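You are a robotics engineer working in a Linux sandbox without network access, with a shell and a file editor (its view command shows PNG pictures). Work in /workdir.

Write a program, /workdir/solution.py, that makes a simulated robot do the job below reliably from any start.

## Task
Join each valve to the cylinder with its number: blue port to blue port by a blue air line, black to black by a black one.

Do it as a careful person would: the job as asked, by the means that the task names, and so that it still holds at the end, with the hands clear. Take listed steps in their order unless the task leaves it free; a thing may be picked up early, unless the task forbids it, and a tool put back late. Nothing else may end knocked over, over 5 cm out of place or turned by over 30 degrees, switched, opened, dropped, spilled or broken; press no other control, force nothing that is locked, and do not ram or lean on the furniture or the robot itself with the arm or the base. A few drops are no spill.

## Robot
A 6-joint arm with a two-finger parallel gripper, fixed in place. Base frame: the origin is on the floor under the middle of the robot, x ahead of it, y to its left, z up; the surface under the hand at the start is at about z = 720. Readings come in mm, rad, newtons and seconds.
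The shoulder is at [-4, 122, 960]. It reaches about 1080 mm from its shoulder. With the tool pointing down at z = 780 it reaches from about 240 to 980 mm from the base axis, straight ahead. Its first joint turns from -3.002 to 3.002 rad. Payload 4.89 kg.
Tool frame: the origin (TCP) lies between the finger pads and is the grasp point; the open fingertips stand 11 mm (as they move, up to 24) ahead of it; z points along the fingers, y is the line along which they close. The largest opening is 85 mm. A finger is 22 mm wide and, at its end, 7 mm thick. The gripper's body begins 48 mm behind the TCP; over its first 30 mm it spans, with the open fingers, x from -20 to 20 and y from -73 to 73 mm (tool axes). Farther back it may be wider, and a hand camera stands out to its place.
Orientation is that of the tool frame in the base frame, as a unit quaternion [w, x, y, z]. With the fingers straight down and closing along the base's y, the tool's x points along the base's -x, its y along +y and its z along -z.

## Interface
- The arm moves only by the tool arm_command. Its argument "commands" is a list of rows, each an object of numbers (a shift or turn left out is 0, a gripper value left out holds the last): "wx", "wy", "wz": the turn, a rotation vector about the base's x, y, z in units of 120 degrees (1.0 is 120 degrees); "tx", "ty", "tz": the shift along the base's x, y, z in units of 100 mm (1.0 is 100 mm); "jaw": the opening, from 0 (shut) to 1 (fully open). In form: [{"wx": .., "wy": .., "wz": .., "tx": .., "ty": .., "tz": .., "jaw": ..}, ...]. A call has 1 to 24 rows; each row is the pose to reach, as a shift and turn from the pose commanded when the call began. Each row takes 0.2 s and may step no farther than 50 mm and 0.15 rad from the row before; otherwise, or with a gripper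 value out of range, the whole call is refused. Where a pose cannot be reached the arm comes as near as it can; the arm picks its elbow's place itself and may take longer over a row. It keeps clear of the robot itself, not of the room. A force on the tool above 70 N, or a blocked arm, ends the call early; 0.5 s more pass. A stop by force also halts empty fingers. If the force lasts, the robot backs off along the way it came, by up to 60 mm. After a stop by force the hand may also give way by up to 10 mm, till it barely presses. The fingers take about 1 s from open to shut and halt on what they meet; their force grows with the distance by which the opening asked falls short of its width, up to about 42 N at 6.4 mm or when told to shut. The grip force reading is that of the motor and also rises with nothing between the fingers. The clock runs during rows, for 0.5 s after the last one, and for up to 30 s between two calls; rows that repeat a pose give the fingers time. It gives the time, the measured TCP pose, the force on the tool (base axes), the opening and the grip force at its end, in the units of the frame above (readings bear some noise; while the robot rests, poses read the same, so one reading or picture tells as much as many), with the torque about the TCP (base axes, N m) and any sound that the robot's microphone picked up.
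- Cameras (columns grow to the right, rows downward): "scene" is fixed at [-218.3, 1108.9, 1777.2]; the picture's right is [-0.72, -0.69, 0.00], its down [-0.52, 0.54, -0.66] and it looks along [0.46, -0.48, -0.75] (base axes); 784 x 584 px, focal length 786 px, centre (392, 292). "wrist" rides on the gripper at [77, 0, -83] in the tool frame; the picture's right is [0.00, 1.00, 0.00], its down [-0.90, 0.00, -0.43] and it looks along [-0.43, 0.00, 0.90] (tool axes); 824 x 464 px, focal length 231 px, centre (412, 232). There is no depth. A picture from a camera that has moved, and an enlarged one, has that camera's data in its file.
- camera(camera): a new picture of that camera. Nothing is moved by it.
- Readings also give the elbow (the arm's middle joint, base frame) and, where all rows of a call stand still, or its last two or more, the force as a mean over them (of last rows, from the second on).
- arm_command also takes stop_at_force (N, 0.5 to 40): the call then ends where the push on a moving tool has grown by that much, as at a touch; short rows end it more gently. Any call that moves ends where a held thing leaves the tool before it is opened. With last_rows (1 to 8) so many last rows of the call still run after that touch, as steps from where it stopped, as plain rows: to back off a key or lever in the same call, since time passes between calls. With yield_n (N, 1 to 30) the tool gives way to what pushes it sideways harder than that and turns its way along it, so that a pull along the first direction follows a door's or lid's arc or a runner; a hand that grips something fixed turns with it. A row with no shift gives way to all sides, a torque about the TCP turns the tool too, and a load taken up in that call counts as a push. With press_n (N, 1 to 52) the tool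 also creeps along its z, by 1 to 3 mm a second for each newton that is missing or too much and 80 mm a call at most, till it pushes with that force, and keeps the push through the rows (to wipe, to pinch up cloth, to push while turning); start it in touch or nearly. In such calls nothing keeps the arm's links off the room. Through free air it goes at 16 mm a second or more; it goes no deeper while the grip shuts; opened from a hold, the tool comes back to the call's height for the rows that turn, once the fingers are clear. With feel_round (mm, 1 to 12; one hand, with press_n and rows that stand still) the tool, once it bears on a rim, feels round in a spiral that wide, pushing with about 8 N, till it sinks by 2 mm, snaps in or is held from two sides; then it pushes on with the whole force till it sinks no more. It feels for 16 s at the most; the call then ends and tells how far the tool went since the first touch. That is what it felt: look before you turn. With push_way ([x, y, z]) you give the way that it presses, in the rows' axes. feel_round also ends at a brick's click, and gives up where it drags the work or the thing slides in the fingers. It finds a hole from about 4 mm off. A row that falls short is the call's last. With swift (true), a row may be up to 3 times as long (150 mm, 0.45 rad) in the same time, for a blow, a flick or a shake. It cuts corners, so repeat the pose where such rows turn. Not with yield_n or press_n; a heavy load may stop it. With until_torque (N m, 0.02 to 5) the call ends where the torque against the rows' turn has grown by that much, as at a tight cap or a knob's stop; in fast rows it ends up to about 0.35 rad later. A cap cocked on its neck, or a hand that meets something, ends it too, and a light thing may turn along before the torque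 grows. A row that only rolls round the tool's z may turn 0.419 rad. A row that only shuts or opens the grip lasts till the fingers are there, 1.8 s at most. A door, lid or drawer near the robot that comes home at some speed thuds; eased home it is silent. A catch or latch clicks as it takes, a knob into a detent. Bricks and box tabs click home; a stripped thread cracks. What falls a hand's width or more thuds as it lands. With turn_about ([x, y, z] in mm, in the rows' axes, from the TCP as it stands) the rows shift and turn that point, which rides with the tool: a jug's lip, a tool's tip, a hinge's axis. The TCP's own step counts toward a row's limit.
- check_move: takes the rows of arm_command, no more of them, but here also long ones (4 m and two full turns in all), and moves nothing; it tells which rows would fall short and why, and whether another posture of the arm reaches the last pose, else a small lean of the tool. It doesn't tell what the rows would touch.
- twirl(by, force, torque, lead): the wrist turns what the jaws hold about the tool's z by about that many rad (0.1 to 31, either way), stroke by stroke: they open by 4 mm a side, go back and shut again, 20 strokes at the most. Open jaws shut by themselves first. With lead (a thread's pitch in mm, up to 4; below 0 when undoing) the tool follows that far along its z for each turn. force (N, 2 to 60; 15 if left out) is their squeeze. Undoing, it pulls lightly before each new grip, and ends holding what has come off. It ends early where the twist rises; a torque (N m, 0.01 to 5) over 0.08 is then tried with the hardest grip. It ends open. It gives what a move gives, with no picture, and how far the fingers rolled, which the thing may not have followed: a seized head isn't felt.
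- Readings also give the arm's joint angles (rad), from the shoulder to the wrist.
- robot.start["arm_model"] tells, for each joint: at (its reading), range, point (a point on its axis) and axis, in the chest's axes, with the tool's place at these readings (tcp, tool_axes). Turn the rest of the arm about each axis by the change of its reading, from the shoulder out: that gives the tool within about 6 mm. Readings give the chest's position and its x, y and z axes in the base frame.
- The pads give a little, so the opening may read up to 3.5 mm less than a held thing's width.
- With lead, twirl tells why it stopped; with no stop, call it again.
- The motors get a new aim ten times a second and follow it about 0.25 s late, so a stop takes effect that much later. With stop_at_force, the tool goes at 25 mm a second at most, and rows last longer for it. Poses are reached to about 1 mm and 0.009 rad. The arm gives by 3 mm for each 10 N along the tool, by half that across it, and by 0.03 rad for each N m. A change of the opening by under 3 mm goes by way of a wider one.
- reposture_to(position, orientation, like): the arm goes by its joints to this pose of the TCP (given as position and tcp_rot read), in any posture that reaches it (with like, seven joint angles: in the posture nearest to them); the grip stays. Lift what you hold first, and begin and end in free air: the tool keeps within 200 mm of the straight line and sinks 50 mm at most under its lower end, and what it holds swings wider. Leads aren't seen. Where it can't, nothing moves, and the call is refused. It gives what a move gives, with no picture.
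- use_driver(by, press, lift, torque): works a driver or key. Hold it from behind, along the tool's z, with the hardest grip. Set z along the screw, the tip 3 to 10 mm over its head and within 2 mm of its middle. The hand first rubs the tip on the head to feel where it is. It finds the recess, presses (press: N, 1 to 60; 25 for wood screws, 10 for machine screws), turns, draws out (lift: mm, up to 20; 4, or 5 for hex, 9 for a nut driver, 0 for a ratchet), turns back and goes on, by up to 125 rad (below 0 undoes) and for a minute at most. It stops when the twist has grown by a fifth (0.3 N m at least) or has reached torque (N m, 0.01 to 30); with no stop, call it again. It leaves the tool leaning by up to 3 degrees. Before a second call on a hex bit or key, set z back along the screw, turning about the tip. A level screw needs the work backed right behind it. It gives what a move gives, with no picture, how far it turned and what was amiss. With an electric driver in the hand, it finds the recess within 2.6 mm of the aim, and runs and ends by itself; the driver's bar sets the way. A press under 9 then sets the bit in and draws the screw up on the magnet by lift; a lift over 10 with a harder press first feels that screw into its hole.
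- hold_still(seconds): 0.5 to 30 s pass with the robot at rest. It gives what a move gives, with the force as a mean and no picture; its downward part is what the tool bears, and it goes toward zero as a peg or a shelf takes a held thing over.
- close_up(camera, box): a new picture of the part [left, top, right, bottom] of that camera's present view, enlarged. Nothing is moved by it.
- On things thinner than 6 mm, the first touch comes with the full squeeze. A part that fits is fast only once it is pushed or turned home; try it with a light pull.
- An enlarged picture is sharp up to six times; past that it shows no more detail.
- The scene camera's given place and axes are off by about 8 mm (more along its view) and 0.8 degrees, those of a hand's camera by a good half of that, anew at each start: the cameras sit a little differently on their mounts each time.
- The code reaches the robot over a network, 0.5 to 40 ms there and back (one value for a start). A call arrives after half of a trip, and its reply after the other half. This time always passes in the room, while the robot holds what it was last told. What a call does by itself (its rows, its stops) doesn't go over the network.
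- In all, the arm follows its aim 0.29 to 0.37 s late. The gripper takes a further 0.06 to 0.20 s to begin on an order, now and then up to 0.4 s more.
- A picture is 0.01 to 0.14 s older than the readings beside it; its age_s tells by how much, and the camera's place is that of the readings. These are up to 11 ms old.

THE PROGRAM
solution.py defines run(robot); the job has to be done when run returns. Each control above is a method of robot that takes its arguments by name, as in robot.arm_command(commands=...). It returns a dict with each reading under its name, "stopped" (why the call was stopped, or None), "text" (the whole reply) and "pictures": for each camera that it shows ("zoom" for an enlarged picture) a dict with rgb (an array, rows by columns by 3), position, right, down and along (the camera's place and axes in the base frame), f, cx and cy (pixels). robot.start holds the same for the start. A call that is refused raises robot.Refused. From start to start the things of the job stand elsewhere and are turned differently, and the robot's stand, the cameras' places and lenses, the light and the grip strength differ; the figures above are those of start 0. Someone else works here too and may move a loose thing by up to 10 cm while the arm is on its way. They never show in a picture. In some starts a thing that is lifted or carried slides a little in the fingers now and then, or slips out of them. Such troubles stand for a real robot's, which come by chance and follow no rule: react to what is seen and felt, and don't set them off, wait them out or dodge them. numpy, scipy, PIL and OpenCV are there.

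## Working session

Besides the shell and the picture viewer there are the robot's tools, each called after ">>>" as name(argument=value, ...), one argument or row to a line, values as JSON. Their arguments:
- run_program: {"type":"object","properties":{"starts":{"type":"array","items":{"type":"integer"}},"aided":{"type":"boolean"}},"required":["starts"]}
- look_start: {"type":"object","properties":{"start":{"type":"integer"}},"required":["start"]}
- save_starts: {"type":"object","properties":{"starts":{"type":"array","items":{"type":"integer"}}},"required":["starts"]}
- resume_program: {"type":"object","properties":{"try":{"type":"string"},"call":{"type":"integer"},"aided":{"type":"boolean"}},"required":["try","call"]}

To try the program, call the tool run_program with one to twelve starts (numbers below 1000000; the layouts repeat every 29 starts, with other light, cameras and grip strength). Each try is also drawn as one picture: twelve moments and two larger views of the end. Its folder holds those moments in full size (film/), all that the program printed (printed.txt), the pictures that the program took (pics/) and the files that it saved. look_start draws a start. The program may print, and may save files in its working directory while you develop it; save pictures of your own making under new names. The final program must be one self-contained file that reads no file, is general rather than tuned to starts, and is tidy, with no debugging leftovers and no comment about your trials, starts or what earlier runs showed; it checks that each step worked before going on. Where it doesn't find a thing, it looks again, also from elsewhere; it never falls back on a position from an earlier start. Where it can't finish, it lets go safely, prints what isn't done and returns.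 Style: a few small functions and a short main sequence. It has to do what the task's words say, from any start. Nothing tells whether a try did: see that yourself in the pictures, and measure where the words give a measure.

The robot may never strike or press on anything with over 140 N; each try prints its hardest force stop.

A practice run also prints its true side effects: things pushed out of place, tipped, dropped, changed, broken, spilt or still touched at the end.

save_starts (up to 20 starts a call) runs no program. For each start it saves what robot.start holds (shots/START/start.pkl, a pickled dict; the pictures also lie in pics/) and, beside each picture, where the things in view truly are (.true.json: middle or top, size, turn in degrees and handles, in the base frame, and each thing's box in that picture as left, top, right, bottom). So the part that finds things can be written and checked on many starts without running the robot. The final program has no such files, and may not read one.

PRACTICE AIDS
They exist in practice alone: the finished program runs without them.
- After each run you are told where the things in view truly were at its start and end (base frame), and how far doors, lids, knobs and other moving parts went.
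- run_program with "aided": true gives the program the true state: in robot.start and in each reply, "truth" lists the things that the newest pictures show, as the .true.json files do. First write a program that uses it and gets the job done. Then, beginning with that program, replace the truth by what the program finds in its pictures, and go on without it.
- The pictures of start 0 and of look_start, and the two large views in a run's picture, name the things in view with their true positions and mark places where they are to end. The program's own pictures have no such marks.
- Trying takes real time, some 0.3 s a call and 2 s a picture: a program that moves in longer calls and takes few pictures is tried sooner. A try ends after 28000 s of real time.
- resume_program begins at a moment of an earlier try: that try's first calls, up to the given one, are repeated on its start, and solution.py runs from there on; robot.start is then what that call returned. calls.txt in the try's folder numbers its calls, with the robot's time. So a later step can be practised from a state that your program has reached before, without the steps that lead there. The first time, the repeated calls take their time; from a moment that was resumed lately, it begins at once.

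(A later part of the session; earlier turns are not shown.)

```bash
cd /workdir && for s in 9 7; do echo == $s; grep -vE "^[0-9]+ (hold|hover|grip|take|first|rest|scene|survey|second|caged|approach)" runs/022_start$s/log.txt | sed -e 's/it sank and bears again, or is h//' -e 's/the force on the tool changed by as much as was asked; the commanded p//' | cut -c1-130; done
```

```text
== 9
47 web 0 5 0 {}
112 plug (0, 1, 3) -90 [0. 0.]
137 pressed [-0.1  0.7 -0.1] snap   [-0.6 -0.2  7. ]
193 plug (1, 1, 2) 30 [0. 0.]
210 pressed [0.1 0.  0.2] snap   [-0.4 -0.   7.7]
240 web 1 5 1300 {'102': 9}
240 standing (1, 0, 2) 11 0.29 5.50
287 plug (0, 1, 2) -20 [-3.6 13.5]
312 pressed [-0.1 -0.3 -0.4] snap   [-0.8 -0.5  6.7]
365 plug (1, 1, 0) 70 [0. 0.]
386 pressed [ 0.9 -0.   0.2] snap   [-0.7  0.3  7.3]
417 web 2 5 2799 {'102': 13}
417 standing (1, 0, 2) 20 0.27 5.00
466 plug (0, 1, 1) -10 [-3.6 13.5]
491 pressed [ 0.1 -0.1 -0.4] snap   [-0.5 -0.3  7. ]
549 plug (1, 1, 3) -60 [0. 0.]
572 pressed [-0.1  0.6  0.2] snap   [-0.1  0.1  7.2]
599 web 3 5 4933 {'102': 20}
599 standing (1, 0, 2) 25 0.27 7.00
647 plug (0, 1, 0) -30 [0. 0.]
672 pressed [ 0.3 -0.3 -0.2] snap   [-0.8 -0.9  7.6]
723 plug (1, 1, 1) 150 [ -7.3 -27. ]
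744 pressed [ 0.4 -0.2  0.1] snap   [0.1 0.1 7.5]
777 web 4 5 8326 {'102': 115}
777 standing (1, 0, 2) 62 0.27 3.50
836 plug (0, 0, 0) 100 [0. 0.]
861 pressed [ 0.6 -0.4  0.6] snap   [-1.  -0.6  7. ]
917 plug (1, 0, 1) 70 [-27.    7.3]
926 plug (1, 0, 1) 50 [-49.5  49.5]
957 pressed [-0.6  2.1  3.9] None  [ 0.1 -0.5  7.1]
964 plug (1, 0, 1) 30 [-67.6 -18.1]
982 pressed [ 0.7 -0.3  3.1] None   [ 0.2 -0.2  8.6]
989 TROUBLE the coupling does not go into its port
1041 web 5 5 9177 {'102': 97}
1041 standing (1, 0, 2) 91 0.27 4.50
1117 plug (0, 0, 0) 90 [-19.8 -19.8]
1145 pressed [ 0.8 -0.2  0.1] snap   [-0.3 -0.1  6.9]
1250 plug (0, 0, 0) 80 [-19.8 -19.8]
1276 pressed [-0.  -0.4  0.4] snap   [-0.8 -0.8  7. ]
1306 web 6 5 9328 {'102': 93}
1306 standing (1, 0, 2) 92 0.26 6.00
1381 plug (0, 0, 0) 80 [-27.    7.3]
1410 pressed [-0.6 -0.1  0.1] snap   [-0.2  0.1  6.3]
1486 plug (1, 0, 1) 60 [-27.1  -7.2]
1506 pressed [ 0.3 -0.5  0.2] snap   [-0.2 -0.6  7.2]
1537 web 7 5 13297 {'102': 140}
1537 standing (1, 0, 2) 102 0.27 4.50
1580 plug (0, 0, 1) 10 [0. 0.]
1603 pressed [-0.2 -0.2 -0.2] snap   [-1.  -0.5  6.5]
1656 plug (1, 0, 3) -100 [0. 0.]
1679 pressed [ 1.4  0.2 -0.4] snap   [-0.3  0.3  7.2]
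1705 web 8 5 15635 {'102': 144}
1705 standing (1, 0, 2) 101 0.27 4.50
1705 standing (1, 1, 1) 183 0.33 1.00
1745 plug (0, 0, 2) 10 [ 3.6 13.5]
1776 pressed [ 0.8 -0.8 -0.3] snap   [-0.8  0.3  7.3]
1832 plug (1, 0, 0) 60 [0. 0.]
1856 pressed [ 0.5 -0.4  0.3] snap   [-0.6 -0.5  7.1]
1886 web 9 5 22948 {'102': 185}
1886 standing (1, 0, 1) 163 0.32 0.50
1886 standing (1, 0, 2) 124 0.29 4.50
1886 uncover (1, 0, 2) 162 [ 0.8  0.5 10.9]
1902 pinch 5.20 [0.6 1.  0.5]
1906 stopped stopped in row 10: o [ 0.5  0.2 -1.6] [454.3 588.2 891.6]
1906 lifted 5.20 [-0.6  0.2 78.4]
1933 web 10 5 24071 {'102': 107}
1933 standing (1, 0, 2) 61 0.27 -3.00
1933 uncover (1, 0, 2) 91 [-1.1 -2.5 11. ]
1954 pinch 3.40 [-0.4 -0.1 -0.9]
1960 stopped stopped in row 15: o [ 1.4 -0.9 -1.9] [435.1 616.3 913.8]
1960 lifted 3.40 [-41.   38.2 106.6]
1980 web 11 5 24152 {'102': 177}
1980 standing (1, 0, 2) 119 0.28 4.50
1980 uncover (1, 0, 2) 152 [ 0.7  0.9 11.4]
1998 pinch 2.60 [-1.9  0.5 -1. ]
2001 stopped stopped in row 6: os [ 0.4  0.4 -2. ] [453.4 611.4 848.4]
2001 lifted 2.60 [ 1.3 -2.  39.2]
2030 web 12 5 23198 {'102': 63}
2030 standing (1, 0, 2) 40 0.29 6.50
2030 standing (1, 0, 3) 128 0.33 1.00
2076 plug (0, 0, 3) 10 [-3.6 13.5]
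2101 pressed [-0.2 -0.4 -0.2] snap   [-0.6 -1.1  8.3]
2154 plug (1, 0, 2) 100 [-31.8 -31.8]
2173 stopped stopped in row 18: o [ 0.3 -0.5  0.4] [475.8 581.2 810. ]
2179 plug (1, 0, 2) 100 [-31.8 -31.8]
2189 stopped stopped in row 18: o [ 2.6 -0.8  1. ] [489.5 580.3 808.8]
2194 plug (1, 0, 2) -110 [18.2 67.6]
2211 stopped stopped in row 20: o [-2.3 -1.8 -0.2] [448.6 602.8 808.1]
2216 TROUBLE the coupling does not go into its port
2271 web 13 5 29800 {'102': 177}
2271 standing (0, 0, 2) 73 0.33 0.00
2271 standing (1, 0, 2) 88 0.28 5.00
2271 uncover (1, 0, 2) 401 [ 0.7  2.2 13.2]
2291 stopped stopped in row 19: o [0.  0.  0.8] [441.4 595.9 796.6]
2293 pinch 3.00 [-0.1  0.2  2.9]
2300 stopped stopped in row 18: o [-1.5 -1.8 -2.1] [488.4 655.  927.7]
2300 lifted 3.00 [ 46.2  59.9 134. ]
2321 web 14 5 27641 {'102': 45}
2321 standing (1, 0, 2) 25 0.30 4.50
2321 uncover (1, 0, 2) 65 [ 1.2  1.5 12.1]
2339 pinch 4.50 [1.9 0.3 3.1]
2343 stopped stopped in row 10: o [ 2.3  0.3 -0.7] [431.8 578.9 859.9]
2343 lifted 3.80 [-27.4  -4.9  66.2]
2370 web 15 5 28353 {'102': 188}
2370 standing (1, 0, 2) 158 0.28 11.50
2370 uncover (1, 0, 2) 343 [-0.4  0.9 14.8]
2388 pinch 2.50 [ 0.2  1.6 -2.2]
2390 stopped stopped in row 4: os [-0.2  1.7 -1.8] [451.4 612.1 834.6]
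2390 lifted 2.50 [ 0.7  0.1 21.4]
2418 web 16 5 29578 {'102': 151}
2418 standing (1, 0, 2) 98 0.26 7.50
2464 plug (1, 0, 2) -120 [49.5 49.5]
2491 pressed [-0.3  2.6  5.3] None   [-1.5  0.7  9. ]
2498 plug (1, 0, 2) 90 [-18.1  67.6]
2513 stopped stopped in row 19: o [-1.1 -2.2 -0.2] [461.8 565.4 811.5]
2516 stopped stopped in row 7: os [-0.5 -2.9 -1.2] [462.1 563.3 870.4]
2518 stopped stopped in row 4: os [ 0.3 -2.1 -1.5] [456.3 569.7 854.3]
2520 stopped stopped in row 3: os [ 0.6 -4.5 -2.3] [457.5 568.  872.5]
2522 stopped stopped in row 4: os [-0.1 -3.9 -0.9] [460.2 572.9 857.2]
2523 stopped stopped in row 3: os [-0.7 -5.7 -1.8] [460.5 571.6 867.2]
2530 plug (1, 0, 2) 90 [-18.1  67.6]
2546 pressed [ 0.1  0.1 -0.1] snap   [-1.2 -1.5  7.5]
2576 web 17 5 41949 {}
2576 standing (1, 1, 1) 218 0.32 2.00
2576 standing (1, 1, 2) 176 0.32 -1.00
== 7
47 web 0 5 0 {}
108 plug (0, 1, 3) -90 [0. 0.]
134 pressed [-0.1 -0.5 -4.1] snap   [-1.4 -0.6  9. ]
187 plug (1, 1, 2) 90 [0. 0.]
205 pressed [-0.2  0.2 -1.8] snap   [-0.5 -0.6  8.6]
238 web 1 5 1469 {'113': 29}
238 standing (1, 1, 3) 12 0.31 5.50
280 plug (0, 1, 2) -10 [0. 0.]
315 pressed [-0.7  0.4 -1.8] snap   [ 0.6 -1.3  7.5]
365 plug (1, 1, 0) 90 [0. 0.]
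380 pressed [-0.2  0.2 -0.4] snap   [-0.1  0.2  7.6]
412 web 2 5 2583 {'113': 26}
412 uncover (1, 1, 3) 22 [ 7.2 -1.7  9.9]
426 pinch 3.40 [ 0.3 -0.2 -0.8]
431 stopped stopped in row 11: o [-0.5 -0.1 -0.6] [587.3 665.6 885.1]
431 lifted 3.40 [ 0.2  0.  91. ]
458 web 3 5 2440 {'113': 16}
458 standing (1, 1, 3) 17 0.30 5.50
458 uncover (1, 1, 3) 10 [-5.9 -0.7 12.9]
471 pinch 3.40 [ 0.8  0.9 -0.6]
475 stopped stopped in row 10: o [ 1.5 -1.5 -1.6] [554.4 684.7 876.5]
475 lifted 3.40 [-19.9  17.7  69. ]
502 web 4 5 2496 {}
550 plug (0, 1, 1) -20 [0. 0.]
574 pressed [ 0.2 -0.2 -0.1] snap   [-1.3 -0.5  7.9]
628 plug (1, 1, 3) 100 [-49.5  49.5]
650 pressed [ 0.2 -0.1 -0.2] snap   [-1.1 -0.5  6.5]
681 web 5 5 5010 {}
730 plug (0, 1, 0) -20 [0. 0.]
754 pressed [ 0.2 -0.1 -0.6] snap   [-0.2 -0.5  7.7]
820 plug (1, 1, 1) 100 [0. 0.]
839 pressed [0.5 0.1 0. ] snap   [-0.7 -0.3  6.5]
871 web 6 5 6575 {}
931 plug (0, 0, 0) 100 [0. 0.]
958 pressed [ 0.2  0.3 -1.7] snap   [-0.6  0.5  7.6]
1013 plug (1, 0, 1) 100 [-49.5  49.5]
1039 pressed [ 0.2 -0.6  1.7] None   [ 0.3 -0.3  9.7]
1048 plug (1, 0, 1) 100 [-3.6 13.5]
1063 pressed [ 1.  -0.7  2.8] None   [-1.  -0.3  7. ]
1072 plug (1, 0, 1) 100 [-19.8 -19.8]
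1090 pressed [ 0.6 -1.1  2.2] None   [-0.3 -1.3  9.4]
1099 TROUBLE the coupling does not go into its port
1152 web 7 5 7820 {'100': 24}
1152 standing (1, 0, 0) 23 0.25 8.00
1209 TROUBLE the coupling does not go into its port
1254 web 8 5 7437 {'100': 28}
1254 standing (1, 0, 0) 24 0.24 3.50
1301 plug (1, 0, 1) 100 [-31.8  31.8]
1309 plug (1, 0, 1) 50 [-19.8 -19.8]
1327 pressed [-0.2  0.1 -0.4] snap   [-1.   0.2  8.3]
1336 stopped stopped in row 9: os [ 1.2  1.6 -2.5] [655.  475.4 896.5]
1365 web 9 5 9275 {'100': 45}
1365 standing (1, 0, 0) 29 0.23 8.00
1403 plug (0, 0, 1) 10 [0. 0.]
1435 pressed [ 1.1  0.  -0.5] snap   [-0.6 -0.7  7.8]
1486 plug (1, 0, 3) -70 [13.5  3.6]
1503 pressed [-0.7  0.3 -0.4] snap   [-1.5 -0.4  7.5]
1531 web 10 5 14055 {'100': 49}
1531 standing (1, 0, 0) 32 0.24 8.00
1531 uncover (1, 0, 0) 42 [ 1.3 -1.  10.5]
1546 pinch 3.50 [0.6 0.1 0.7]
1549 stopped stopped in row 8: os [ 1.2  0.6 -1.1] [700.4 503.6 862.1]
1549 lifted 3.50 [ 0.2 -0.7 58.6]
1576 web 11 5 13901 {'100': 6}
1592 stopped stopped in row 5: the held thing left the tool; the commanded pose is now the measured one [-0.3  0.1 -0.9] [435.1 67
1592 TROUBLE the coupling slipped out of the fingers
1625 web 12 5 13948 {'100': 5}
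1681 plug (0, 0, 2) 20 [0. 0.]
1707 pressed [ 0.2  0.2 -1.3] snap   [-0.6 -1.3  8.1]
1758 plug (1, 0, 0) 90 [-9.9 -9.9]
1782 pressed [-0.2 -0.  -0.3] snap   [-0.8 -0.2  7.3]
1814 web 13 5 21688 {}
1857 plug (0, 0, 3) 20 [0. 0.]
1884 pressed [-0.   0.1 -2.1] snap   [-0.8 -0.1  9.3]
1932 plug (1, 0, 2) -40 [49.5 49.5]
1950 pressed [ 1.7 -0.3 -0.2] snap   [ 0.4 -0.2  6. ]
1959 stopped stopped in row 10: o [ 1.   0.  -2.1] [532.6 586.9 911.9]
1984 web 14 5 29793 {}
1984 standing (1, 0, 0) 128 0.33 0.50
1984 standing (1, 0, 2) 179 0.26 0.00
```

View /workdir/runs/022_start9/film.png

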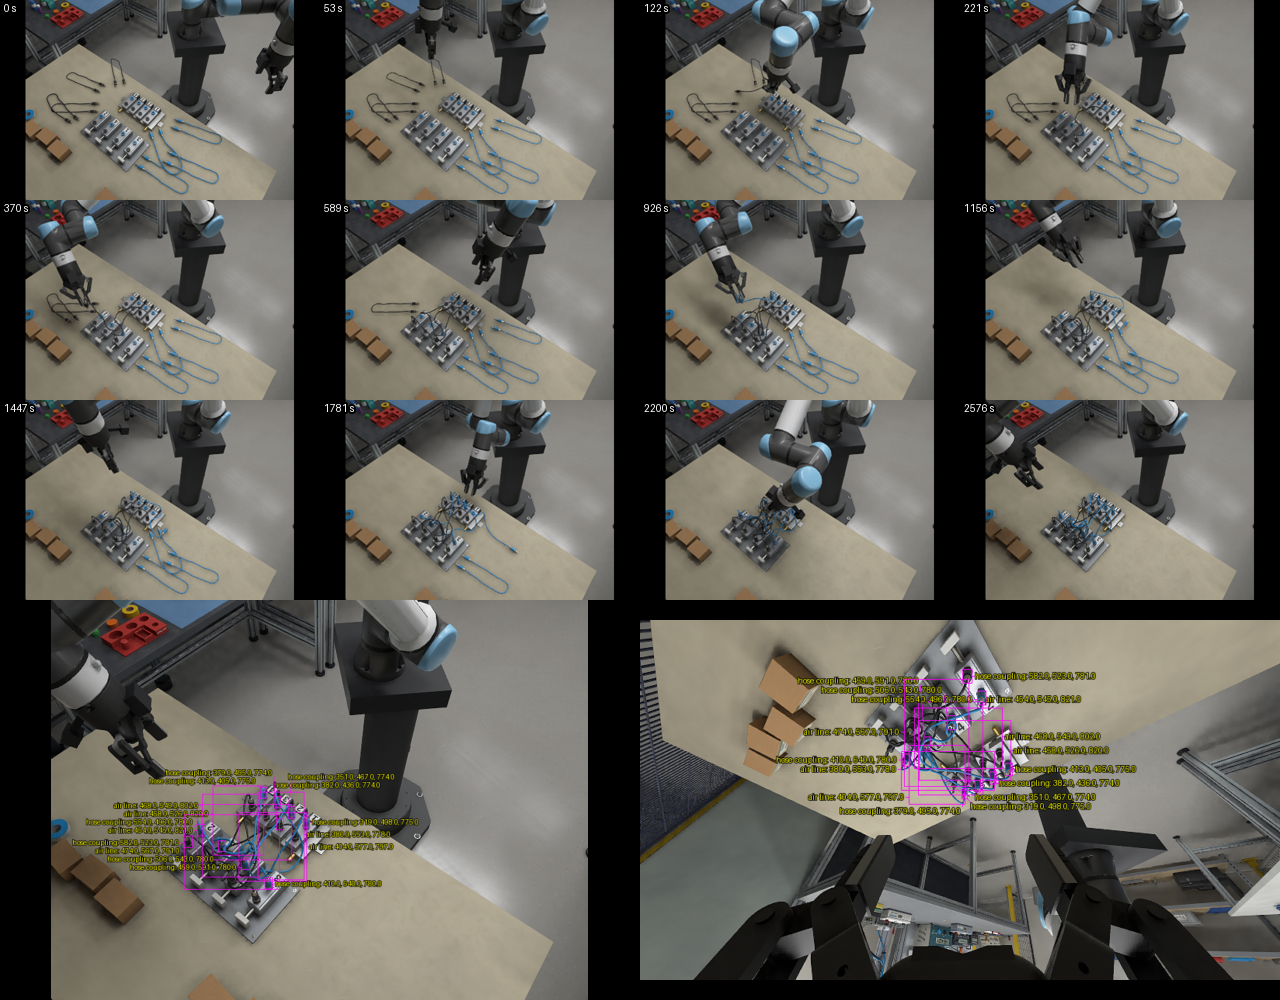

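```bash
cd /workdir && ls runs/022_start9 runs/022_start9/film; ls runs/022_start9/pics | wc -l; df -h . | tail -1; du -sh runs; ls -la --time-style=full-iso runs/022_start*/log.txt runs/022_start*/bench.pkl; cat dev/at.py dev/mont.py
```

```text
runs/022_start9:
bench.pkl
calls.txt
film
film.png
log.txt
pics
printed.txt
sc01.jpg
sc02.jpg
sc03.jpg
sc04.jpg
sc05.jpg
sc06.jpg
sc07.jpg
sc08.jpg
sc09.jpg
sc10.jpg
sc11.jpg
sc12.jpg
sc13.jpg
sc14.jpg
sc15.jpg
sc16.jpg
sc17.jpg
sc18.jpg
sc19.jpg
sc20.jpg
sc21.jpg
solution.py
sv00.jpg
sv00.pkl
sv01.jpg
sv01.pkl
sv02.jpg
sv02.pkl
sv03.jpg
sv03.pkl
sv04.jpg
sv04.pkl
sv05.jpg
sv05.pkl
sv06.jpg
sv06.pkl
sv07.jpg
sv07.pkl
sv08.jpg
sv08.pkl
sv09.jpg
sv09.pkl
sv10.jpg
sv10.pkl
sv11.jpg
sv11.pkl
sv12.jpg
sv12.pkl
sv13.jpg
sv13.pkl
sv14.jpg
sv14.pkl
sv15.jpg
sv15.pkl
sv16.jpg
sv16.pkl
web00.pkl
web00.png
web01.pkl
web01.png
web02.pkl
web02.png
web03.pkl
web03.png
web04.pkl
web04.png
web05.pkl
web05.png
web06.pkl
web06.png
web07.pkl
web07.png
web08.pkl
web08.png
web09.pkl
web09.png
web10.pkl
web10.png
web11.pkl
web11.png
web12.pkl
web12.png
web13.pkl
web13.png
web14.pkl
web14.png
web15.pkl
web15.png
web16.pkl
web16.png
web17.pkl
web17.png

runs/022_start9/film:
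00_0s.png
01_53s.png
02_122s.png
03_221s.png
04_370s.png
05_589s.png
06_926s.png
07_1156s.png
08_1447s.png
09_1781s.png
10_2200s.png
11_2576s.png
578
/dev/vda        252G  4.9G   77G   6% /
3.3G	runs
-rw-r--r-- 1 agent agent   795 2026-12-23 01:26:42.472048941 +0000 runs/022_start15/bench.pkl
-rw-r--r-- 1 agent agent  9741 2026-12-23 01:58:45.252079405 +0000 runs/022_start15/log.txt
-rw-r--r-- 1 agent agent   795 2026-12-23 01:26:43.616930153 +0000 runs/022_start22/bench.pkl
-rw-r--r-- 1 agent agent 10186 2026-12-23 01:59:31.308081088 +0000 runs/022_start22/log.txt
-rw-r--r-- 1 agent agent   795 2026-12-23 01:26:43.901678086 +0000 runs/022_start7/bench.pkl
-rw-r--r-- 1 agent agent 12316 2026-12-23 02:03:12.272089164 +0000 runs/022_start7/log.txt
-rw-r--r-- 1 agent agent   795 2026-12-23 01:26:43.526296258 +0000 runs/022_start9/bench.pkl
-rw-r--r-- 1 agent agent 16566 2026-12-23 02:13:06.600110886 +0000 runs/022_start9/log.txt
import sys,glob,json,re
run=sys.argv[1]
fs=sorted(glob.glob(run+'/pics/*zoom.json'))
calls=[l.split() for l in open(run+'/calls.txt') if re.match(r'\d+ ',l)]
ts=[float(c[1]) for c in calls if c[3]=='close_up']
assert len(ts)==len(fs),(len(ts),len(fs))
for t in sys.argv[2:]:
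    if '-' in t:
        a,b=map(float,t.split('-')); print(*[f[:-4]+'png' for f,x in zip(fs,ts) if a<=x<=b])
    else: print(min(zip(fs,ts),key=lambda p:abs(p[1]-float(t)))[0][:-4]+'png')
import sys, numpy as np, cv2, pickle
def load(f):
    if f.endswith('.pkl'): return pickle.load(open(f,'rb'))[0]['rgb'][...,::-1].copy()
    return cv2.imread(f)
def mont(files,out,cols=2,w=824,label=True):
    ims=[]
    for f in files:
        i=load(f) if isinstance(f,str) else f
        i=cv2.resize(i,(w,int(i.shape[0]*w/i.shape[1])),interpolation=cv2.INTER_AREA)
        if label and isinstance(f,str): cv2.putText(i,f.split('/')[-1],(4,14),0,0.45,(0,255,255),1)
        ims.append(i)
    rows=[]
    for k in range(0,len(ims),cols):
        r=ims[k:k+cols]; h=max(i.shape[0] for i in r)
        row=np.zeros((h,w*cols,3),np.uint8)
        for j,i in enumerate(r): row[:i.shape[0],j*w:(j+1)*w]=i
        rows.append(row)
    cv2.imwrite(out,np.vstack(rows))
if __name__=='__main__':
    mont(sys.argv[3:],'/workdir/dev/v.png',int(sys.argv[1]),int(sys.argv[2]))
```

```bash
cd /workdir && awk '$1>=860 && $1<=1510' runs/022_start9/log.txt | cut -c1-150; python3 dev/mont.py 3 520 $(python3 dev/at.py runs/022_start9 915-990); python3 dev/at.py runs/022_start9 915-990
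```

```text
861 pressed [ 0.6 -0.4  0.6] snap  it sank and bears again, or is h [-1.  -0.6  7. ]
872 scene 9
882 survey 6 9s blue (0.48,0.51 0.82/0.59 b0.0) (0.49,0.48 0.84/0.61 b1.0) (0.43,0.40 0.83/0.63 b2.0) (0.43,- 0.78/0.00 b0.0)
882 second [128.3 194.2] 0.00 1.51
882 take 48 0 24.00 True 1.51
899 hover 0.82 0.20
904 grip 13.50 [-0.2 -0.   0.3]
917 approach 8.07 16.70 0.60
917 plug (1, 0, 1) 70 [-27.    7.3]
926 hold 0.48 [0.1 0.6 0.3] 48.88 0.04 [-5.   0.6 20.8] [-0.6  0.2 -0.1]
926 approach 9.65 18.30 1.70
926 plug (1, 0, 1) 50 [-49.5  49.5]
929 hold 0.52 [-0.1  0.2  0.1] 49.53 0.19 [-5.1  0.8 21. ] [ 0.1  1.1 -1.2]
938 hold 0.48 [-0.4 -0.1  0.3] 48.54 -0.42 [-5.5  0.7 21.3] [0.  0.5 0.6]
957 pressed [-0.6  2.1  3.9] None  [ 0.1 -0.5  7.1]
964 approach 11.33 18.40 1.70
964 plug (1, 0, 1) 30 [-67.6 -18.1]
968 hold 0.54 [-0.4 -0.8 -0.6] 49.54 -0.47 [-5.9 -0.1 20.7] [-0.1 -0.1  0.2]
976 hold 0.56 [-0.2 -0.3  0. ] 48.78 -0.42 [-6.1 -0.4 20.8] [-0.3  1.3 -0.5]
982 pressed [ 0.7 -0.3  3.1] None  it sank and bears again, or is h [ 0.2 -0.2  8.6]
989 scene 10
989 TROUBLE the coupling does not go into its port
1008 hold 0.52 [-0.6 -0.1  0.6] 48.42 0.11 [-5.7 -0.1 21.2] [-0.3 -0.5  0.1]
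1041 web 5 5 9177 {'102': 97}
1041 standing (1, 0, 2) 91 0.27 4.50
1053 survey 7 8s blue (0.58,0.49 0.80/0.10 b0.4) (0.54,0.54 0.84/0.54 b1.0) (0.45,0.44 0.85/0.49 b3.4) (0.47,- 0.75/0.00 b1.2)
1053 second [ 89.3 183.8] 1.16 0.38
1053 approach 21.85 51.00 20.10
1077 grip 13.50 [-0.1 -0.3  0.1]
1079 rest [ 98. 226.]
1117 approach 21.86 51.00 20.10
1117 plug (0, 0, 0) 90 [-19.8 -19.8]
1132 hold 0.48 [-1.7  0.2 -3. ] 32.17 -0.14 [-7.5  0.2 18.9] [ 0.3 -0.3 -0.1]
1139 hold 0.51 [-0.3 -0.3  0.4] 34.35 -0.19 [-7.7 -0.1 19.3] [0.  0.6 0.3]
1145 pressed [ 0.8 -0.2  0.1] snap  it sank and bears again, or is h [-0.3 -0.1  6.9]
1156 scene 11
1166 survey 8 7s blue (0.58,0.49 0.80/0.58 b0.0) (0.54,0.54 0.83/0.62 b1.0) (0.44,0.44 0.85/0.65 b2.0)
1186 survey 9 12s blue (0.50,0.50 0.84/0.61 b1.0) (0.43,0.43 0.85/0.65 b2.0) (0.38,0.45 0.82/0.59 b1.0) (0.43,0.00 0.66/0.46 b0.0)
1186 second [107.6 134.6] 0.00 None
1186 approach 21.85 51.00 20.10
1211 grip 13.60 [0.8 1.8 1.5]
1213 rest [ 74. 194.]
1250 approach 21.80 51.00 20.10
1250 plug (0, 0, 0) 80 [-19.8 -19.8]
1264 hold 0.43 [-0.3  0.4 -0.2] 30.63 -0.03 [-6.1  0.4 21.7] [-0.5  0.5  0.9]
1270 hold 0.50 [-0.3  0.1  0. ] 30.11 -0.13 [-6.4  0.5 21.8] [ 0.3 -0.3 -0.6]
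1276 pressed [-0.  -0.4  0.4] snap  it sank and bears again, or is h [-0.8 -0.8  7. ]
1286 scene 12
1306 web 6 5 9328 {'102': 93}
1306 standing (1, 0, 2) 92 0.26 6.00
1319 survey 10 7s blue (0.58,0.54 0.81/0.54 b1.5) (0.54,0.54 0.83/0.56 b0.5) (0.44,0.45 0.85/0.65 b2.0) (0.48,- 0.55/0.00 b0.0)
1319 second [ 93.  139.3] 0.00 None
1319 approach 23.74 54.40 21.10
1341 grip 13.50 [ 0.4  2.2 -0.1]
1344 rest [ 66. 226.]
1381 approach 23.73 54.40 21.10
1381 plug (0, 0, 0) 80 [-27.    7.3]
1397 hold 0.48 [1.3 0.3 1.3] 35.35 -0.11 [-4.5  0.3 23.2] [-0.6  0.   0.1]
1404 hold 0.48 [0.1 0.3 0. ] 37.04 -0.04 [-4.4  0.6 23.2] [ 0.3 -0.4 -0.3]
1410 pressed [-0.6 -0.1  0.1] snap  it sank and bears again, or is h [-0.2  0.1  6.3]
1420 scene 13
1431 survey 11 8s blue (0.54,0.54 0.85/0.58 b0.6) (0.54,0.52 0.81/0.54 b0.4) (0.44,0.45 0.85/0.64 b2.0)
1451 survey 12 12s blue (0.49,0.47 0.85/0.64 b1.0) (0.44,0.43 0.84/0.64 b2.0) (0.41,0.00 0.56/0.13 b0.0) (0.42,0.41 0.82/0.13 b1.0)
1451 second [ 77.2 155.3] 0.00 0.76
1451 take 40 0 24.00 True 0.76
1469 hover 0.78 0.30
1474 grip 13.50 [0.  0.1 0. ]
1486 approach 4.86 5.50 0.40
1486 plug (1, 0, 1) 60 [-27.1  -7.2]
1494 hold 0.46 [-0.3 -0.4 -0.7] 39.85 -0.32 [-5.6 -0.4 19.1] [ 0.5 -0.1  0. ]
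1500 hold 0.44 [ 0.5  0.6 -0.1] 41.76 -0.72 [-5.1  0.3 19. ] [-0.4  1.5  0. ]
1506 pressed [ 0.3 -0.5  0.2] snap  it sank and bears again, or is h [-0.2 -0.6  7.2]
runs/022_start9/pics/385_zoom.png runs/022_start9/pics/387_zoom.png runs/022_start9/pics/389_zoom.png runs/022_start9/pics/395_zoom.png runs/022_start9/pics/398_zoom.png runs/022_start9/pics/403_zoom.png
```

View /workdir/dev/v.png

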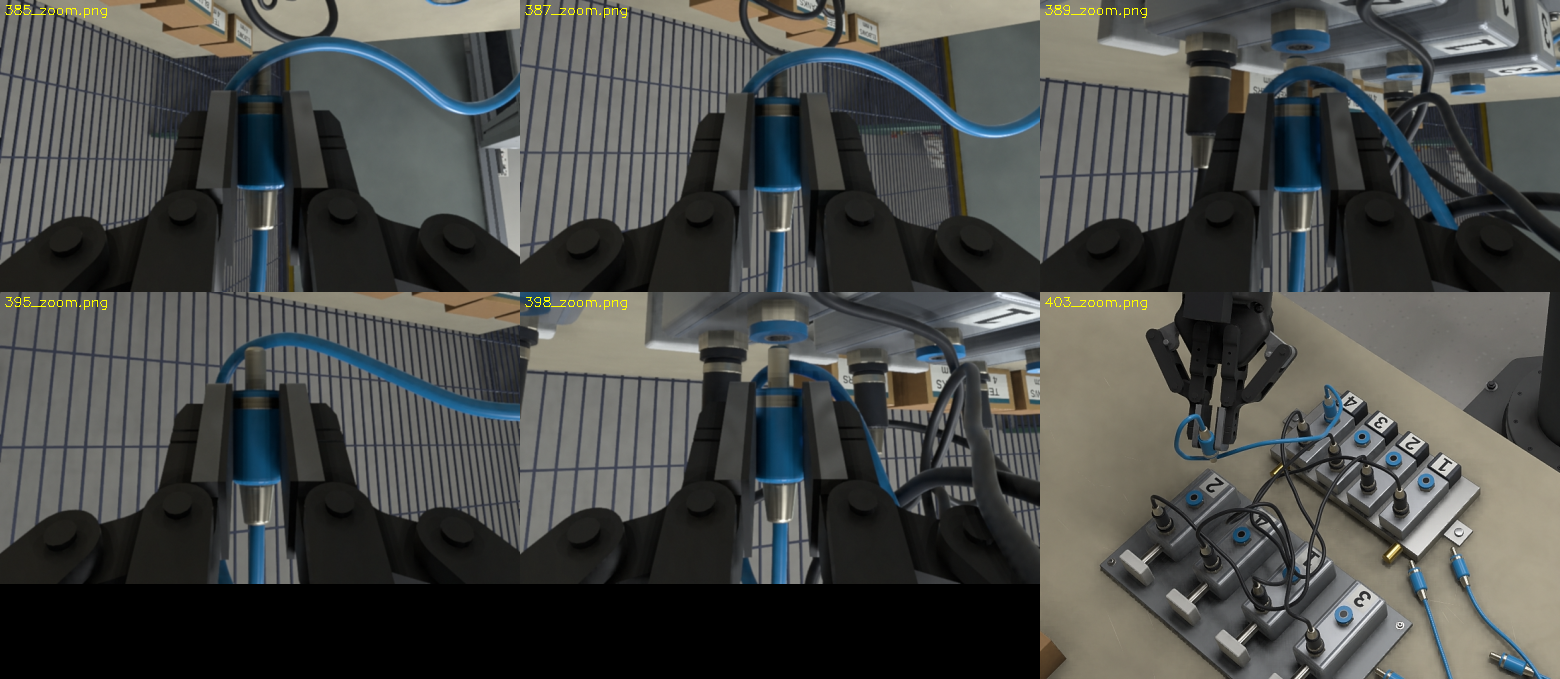

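```bash
cd /workdir && awk '$1>=960 && $1<=1340' runs/022_start7/log.txt | cut -c1-150;  awk '$1>=660 && $1<=760' runs/022_start22/log.txt | cut -c1-150; python3 dev/mont.py 4 400 $(python3 dev/at.py runs/022_start7 1013-1100) $(python3 dev/at.py runs/022_start7 1300-1330) $(python3 dev/at.py runs/022_start22 705-757)
```

```text
968 scene 9
979 survey 7 8s blue (0.44,0.44 0.87/0.67 b0.0) (0.45,0.45 0.87/0.67 b0.0) (0.43,0.44 0.85/0.65 b0.0) (0.45,- 0.73/0.00 b0.0)
979 second [111.7 147.9] 0.00 2.04
979 take 48 0 24.00 True 2.04
996 hover 0.84 0.56
1000 grip 13.50 [-0.2  0.1 -0.1]
1013 approach 5.40 0.30 0.30
1013 plug (1, 0, 1) 100 [-49.5  49.5]
1021 hold 0.46 [ 1.4  0.3 -0. ] 47.63 -0.08 [-3.6  0.3 21.6] [-0.6  0.1 -0.4]
1033 hold 0.37 [ 0.3  0.2 -0.4] 48.61 -0.38 [-3.3  0.5 21.2] [-0.8 -0.7 -0.3]
1039 pressed [ 0.2 -0.6  1.7] None  it sank and bears again, or is h [ 0.3 -0.3  9.7]
1048 approach 5.42 0.40 0.40
1048 plug (1, 0, 1) 100 [-3.6 13.5]
1050 hold 0.52 [ 0.2 -0.3 -0.2] 47.96 -0.13 [-3.1  0.2 21. ] [-0.2 -0.5 -0.6]
1058 hold 0.41 [ 0.   0.  -0.2] 47.57 -0.06 [-3.1  0.2 20.8] [ 0.3 -0.6 -0.4]
1063 pressed [ 1.  -0.7  2.8] None  it sank and bears again, or is h [-1.  -0.3  7. ]
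1072 approach 8.00 3.60 1.00
1072 plug (1, 0, 1) 100 [-19.8 -19.8]
1073 hold 0.52 [ 0.1 -0.  -0.2] 47.35 0.07 [-3.   0.2 20.6] [-1.1  0.3  0.5]
1082 hold 0.52 [ 0.2  0.1 -0.1] 47.74 0.16 [-2.8  0.2 20.4] [-0.5  0.1 -0.1]
1090 pressed [ 0.6 -1.1  2.2] None  it sank and bears again, or is h [-0.3 -1.3  9.4]
1099 scene 10
1099 TROUBLE the coupling does not go into its port
1121 hold 0.56 [ 0.5 -0.  -0. ] 48.44 -0.01 [-4.5 -0.  21.6] [-0.5  0.6 -0.5]
1152 web 7 5 7820 {'100': 24}
1152 standing (1, 0, 0) 23 0.25 8.00
1162 survey 8 7s blue (0.52,0.52 0.88/0.68 b0.0) (0.47,0.45 0.86/0.66 b0.0) (0.52,0.51 0.88/0.68 b0.0) (0.51,- 0.48/0.00 b0.0)
1162 second [102.9 168.7] 0.00 6.23
1162 take 62 0 24.00 False 6.23
1177 hover 0.83 0.24
1182 grip 13.60 [-0.2  0.3 -0.1]
1188 hold 0.34 [-4.6 -0.4 -1.9] 63.58 -0.01 [-9.  -0.4 19.5] [-1.   0.4 -0.3]
1193 caged 0.67 [  5.8 -12.6   0. ] 36.29
1197 grip 14.70 [-0.6  0.4  2.4]
1197 hold 0.32 [ -9.8   0.2 -10.3] 45.19 -0.81 [-16.3   0.2  11.1] [-0.6  0.4  2.4]
1209 scene 11
1209 TROUBLE the coupling does not go into its port
1223 hold 0.43 [-1.6 -0.  -0.3] 41.84 -2.82 [-17.9   0.2  10.8] [-0.1 -0.4 -0.4]
1254 web 8 5 7437 {'100': 28}
1254 standing (1, 0, 0) 24 0.24 3.50
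1267 survey 9 9s blue (0.45,0.43 0.87/0.67 b0.0) (0.42,0.41 0.86/0.66 b0.0) (0.43,0.41 0.85/0.65 b0.0) (0.39,- 0.78/0.00 b0.0)
1267 second [ 69.7 180.7] 0.00 2.71
1267 take 48 -15 24.00 True 2.71
1284 hover 0.82 0.69
1289 grip 13.70 [-0.2 -0.3  1.2]
1301 approach 3.99 1.00 0.40
1301 plug (1, 0, 1) 100 [-31.8  31.8]
1309 hold 0.46 [-1.9  0.3 -1.6] 47.96 -0.25 [-7.6  0.3 20.3] [-0.2 -1.2 -0.7]
1309 approach 9.05 1.40 0.70
1309 plug (1, 0, 1) 50 [-19.8 -19.8]
1312 hold 0.52 [ 0.1 -1.  -0.2] 48.92 -0.59 [-7.4 -0.6 20. ] [-1.6 -0.3 -2. ]
1322 hold 0.46 [-0.1  0.6  0.2] 48.36 -0.79 [-7.5  0.  20.2] [ 0.2 -0.2 -0.4]
1327 pressed [-0.2  0.1 -0.4] snap  it sank and bears again, or is h [-1.   0.2  8.3]
1336 stopped stopped in row 9: the force on the tool changed by as much as was asked; the commanded pos [ 1.2  1.6 -2.5] [655.  475.4 896.5]
660 scene 5
670 survey 3 5s black (0.48,0.48 0.81/0.61 b0.0) (0.50,- 0.77/0.00 b0.0)
670 second [  47.3 -282.2] 0.00 1.51
670 take 48 0 24.00 True 1.51
685 hover 0.68 0.39
690 grip 13.30 [-0.  -0.2  0.1]
705 approach 1.86 0.00 0.00
705 plug (1, 1, 3) -60 [0. 0.]
716 hold 0.41 [-0.3 -1.   0.1] 48.12 -0.73 [-4.1 -1.  22.3] [-0.4 -0.4  0.2]
722 hold 0.42 [-0.   0.3  0.4] 47.87 -0.15 [-4.2 -0.6 22.7] [ 0.5 -0.5  0.1]
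734 pressed [-1.3 -0.3  2.1] None  it sank and bears again, or is h [-0.8  0.5  9.1]
740 approach 2.30 4.00 1.30
740 plug (1, 1, 3) -100 [-31.8 -31.8]
744 hold 0.43 [-0.4  0.9 -0.3] 48.58 -0.21 [-4.5  0.3 22.4] [ 0.  -0.9 -0.7]
751 hold 0.46 [ 0.1 -0.   0.4] 49.20 -0.62 [-4.4  0.2 22.9] [-0.2 -0.5  0.3]
756 pressed [-0.2  0.3 -0.3] snap  it sank and bears again, or is h [-0.5 -0.5  8.1]
```

View /workdir/dev/v.png

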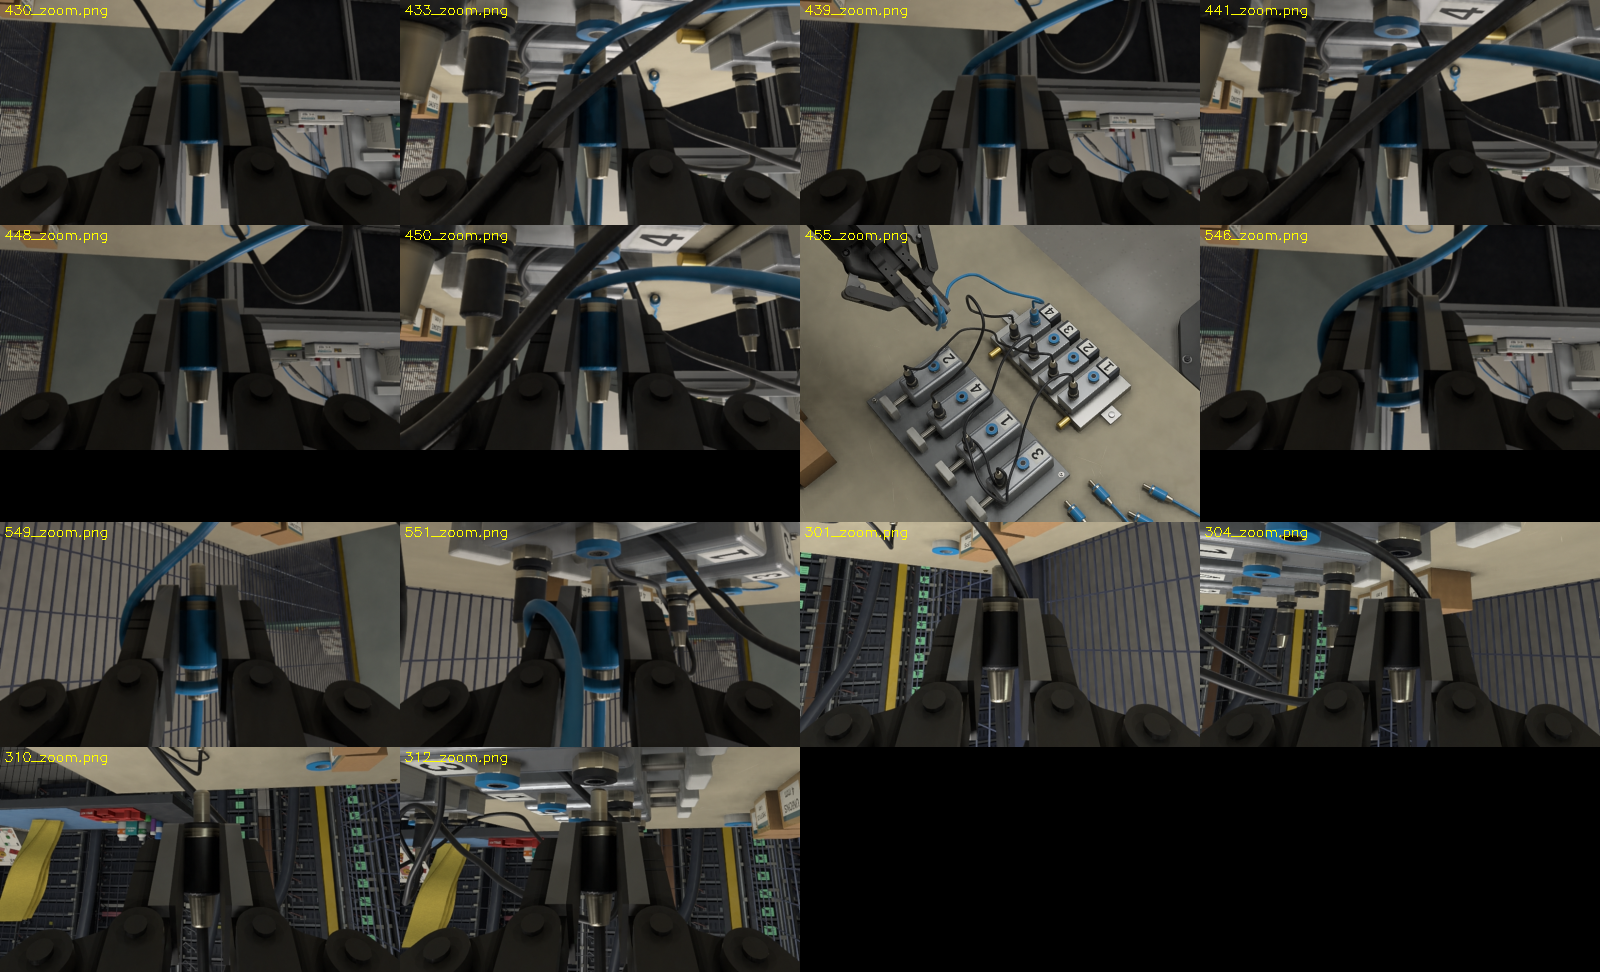

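```bash
cd /workdir && R=runs/022_start9; python3 dev/mont.py 3 530 $R/sc08.jpg $R/sc18.jpg $R/sc19.jpg $R/web04.png $R/web09.png $R/web12.png $R/sc20.jpg $R/sc21.jpg $R/web16.png; awk '$1>=2100' $R/log.txt | grep -E "hold|approach|plug|pressed|second" | cut -c1-130
```

```text
2101 pressed [-0.2 -0.4 -0.2] snap  it sank and bears again, or is h [-0.6 -1.1  8.3]
2124 second [ 88.9 329.2] 0.00 0.00
2154 approach 86.21 142.70 21.90
2154 plug (1, 0, 2) 100 [-31.8 -31.8]
2165 hold 0.46 [ 0.1  0.3 -0.1] 31.86 0.16 [-7.4  0.3 18.4] [ 0.4 -0.1  0.2]
2179 approach 88.44 143.10 23.90
2179 plug (1, 0, 2) 100 [-31.8 -31.8]
2182 hold 0.48 [0.2 0.2 0.3] 31.48 0.21 [-7.3  0.5 18.7] [ 0.8  0.2 -1. ]
2194 approach 91.15 143.50 25.90
2194 plug (1, 0, 2) -110 [18.2 67.6]
2202 hold 0.48 [ 0.2 -0.4 -0. ] 31.56 0.23 [-7.1  0.1 18.7] [-0.3  0.2 -0.4]
2238 hold 0.52 [ 0.1 -0.3  0.2] 31.54 0.43 [-7.4 -0.3 18.8] [ 0.1 -0.4  0.7]
2432 second [120.8 289. ] 0.00 0.00
2464 approach 104.27 158.70 52.40
2464 plug (1, 0, 2) -120 [49.5 49.5]
2470 hold 0.52 [0.3 0.1 0.4] 32.17 0.12 [-6.1  0.1 20.4] [-0.4  0.7 -0.7]
2479 hold 0.51 [-0.  -0.1  0.1] 32.42 -0.02 [-6.2 -0.1 20.5] [-1.4 -0.4  1.6]
2491 pressed [-0.3  2.6  5.3] None  it sank and bears again, or is h [-1.5  0.7  9. ]
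2498 approach 107.94 158.70 52.40
2498 plug (1, 0, 2) 90 [-18.1  67.6]
2505 hold 0.45 [0.3 0.1 0.3] 31.31 -0.21 [-5.9  0.1 20.8] [ 0.1 -0.1  0.3]
2530 approach 109.42 158.80 53.40
2530 plug (1, 0, 2) 90 [-18.1  67.6]
2533 hold 0.45 [-0.  -0.2 -0.3] 30.65 -0.08 [-5.9 -0.1 20.5] [ 0.5 -0.7  0.3]
2541 hold 0.30 [-0.1  0.4  0.1] 32.41 0.16 [-5.9  0.4 20.6] [-1.2 -2.3 -0.3]
2546 pressed [ 0.1  0.1 -0.1] snap  it sank and bears again, or is h [-1.2 -1.5  7.5]
```

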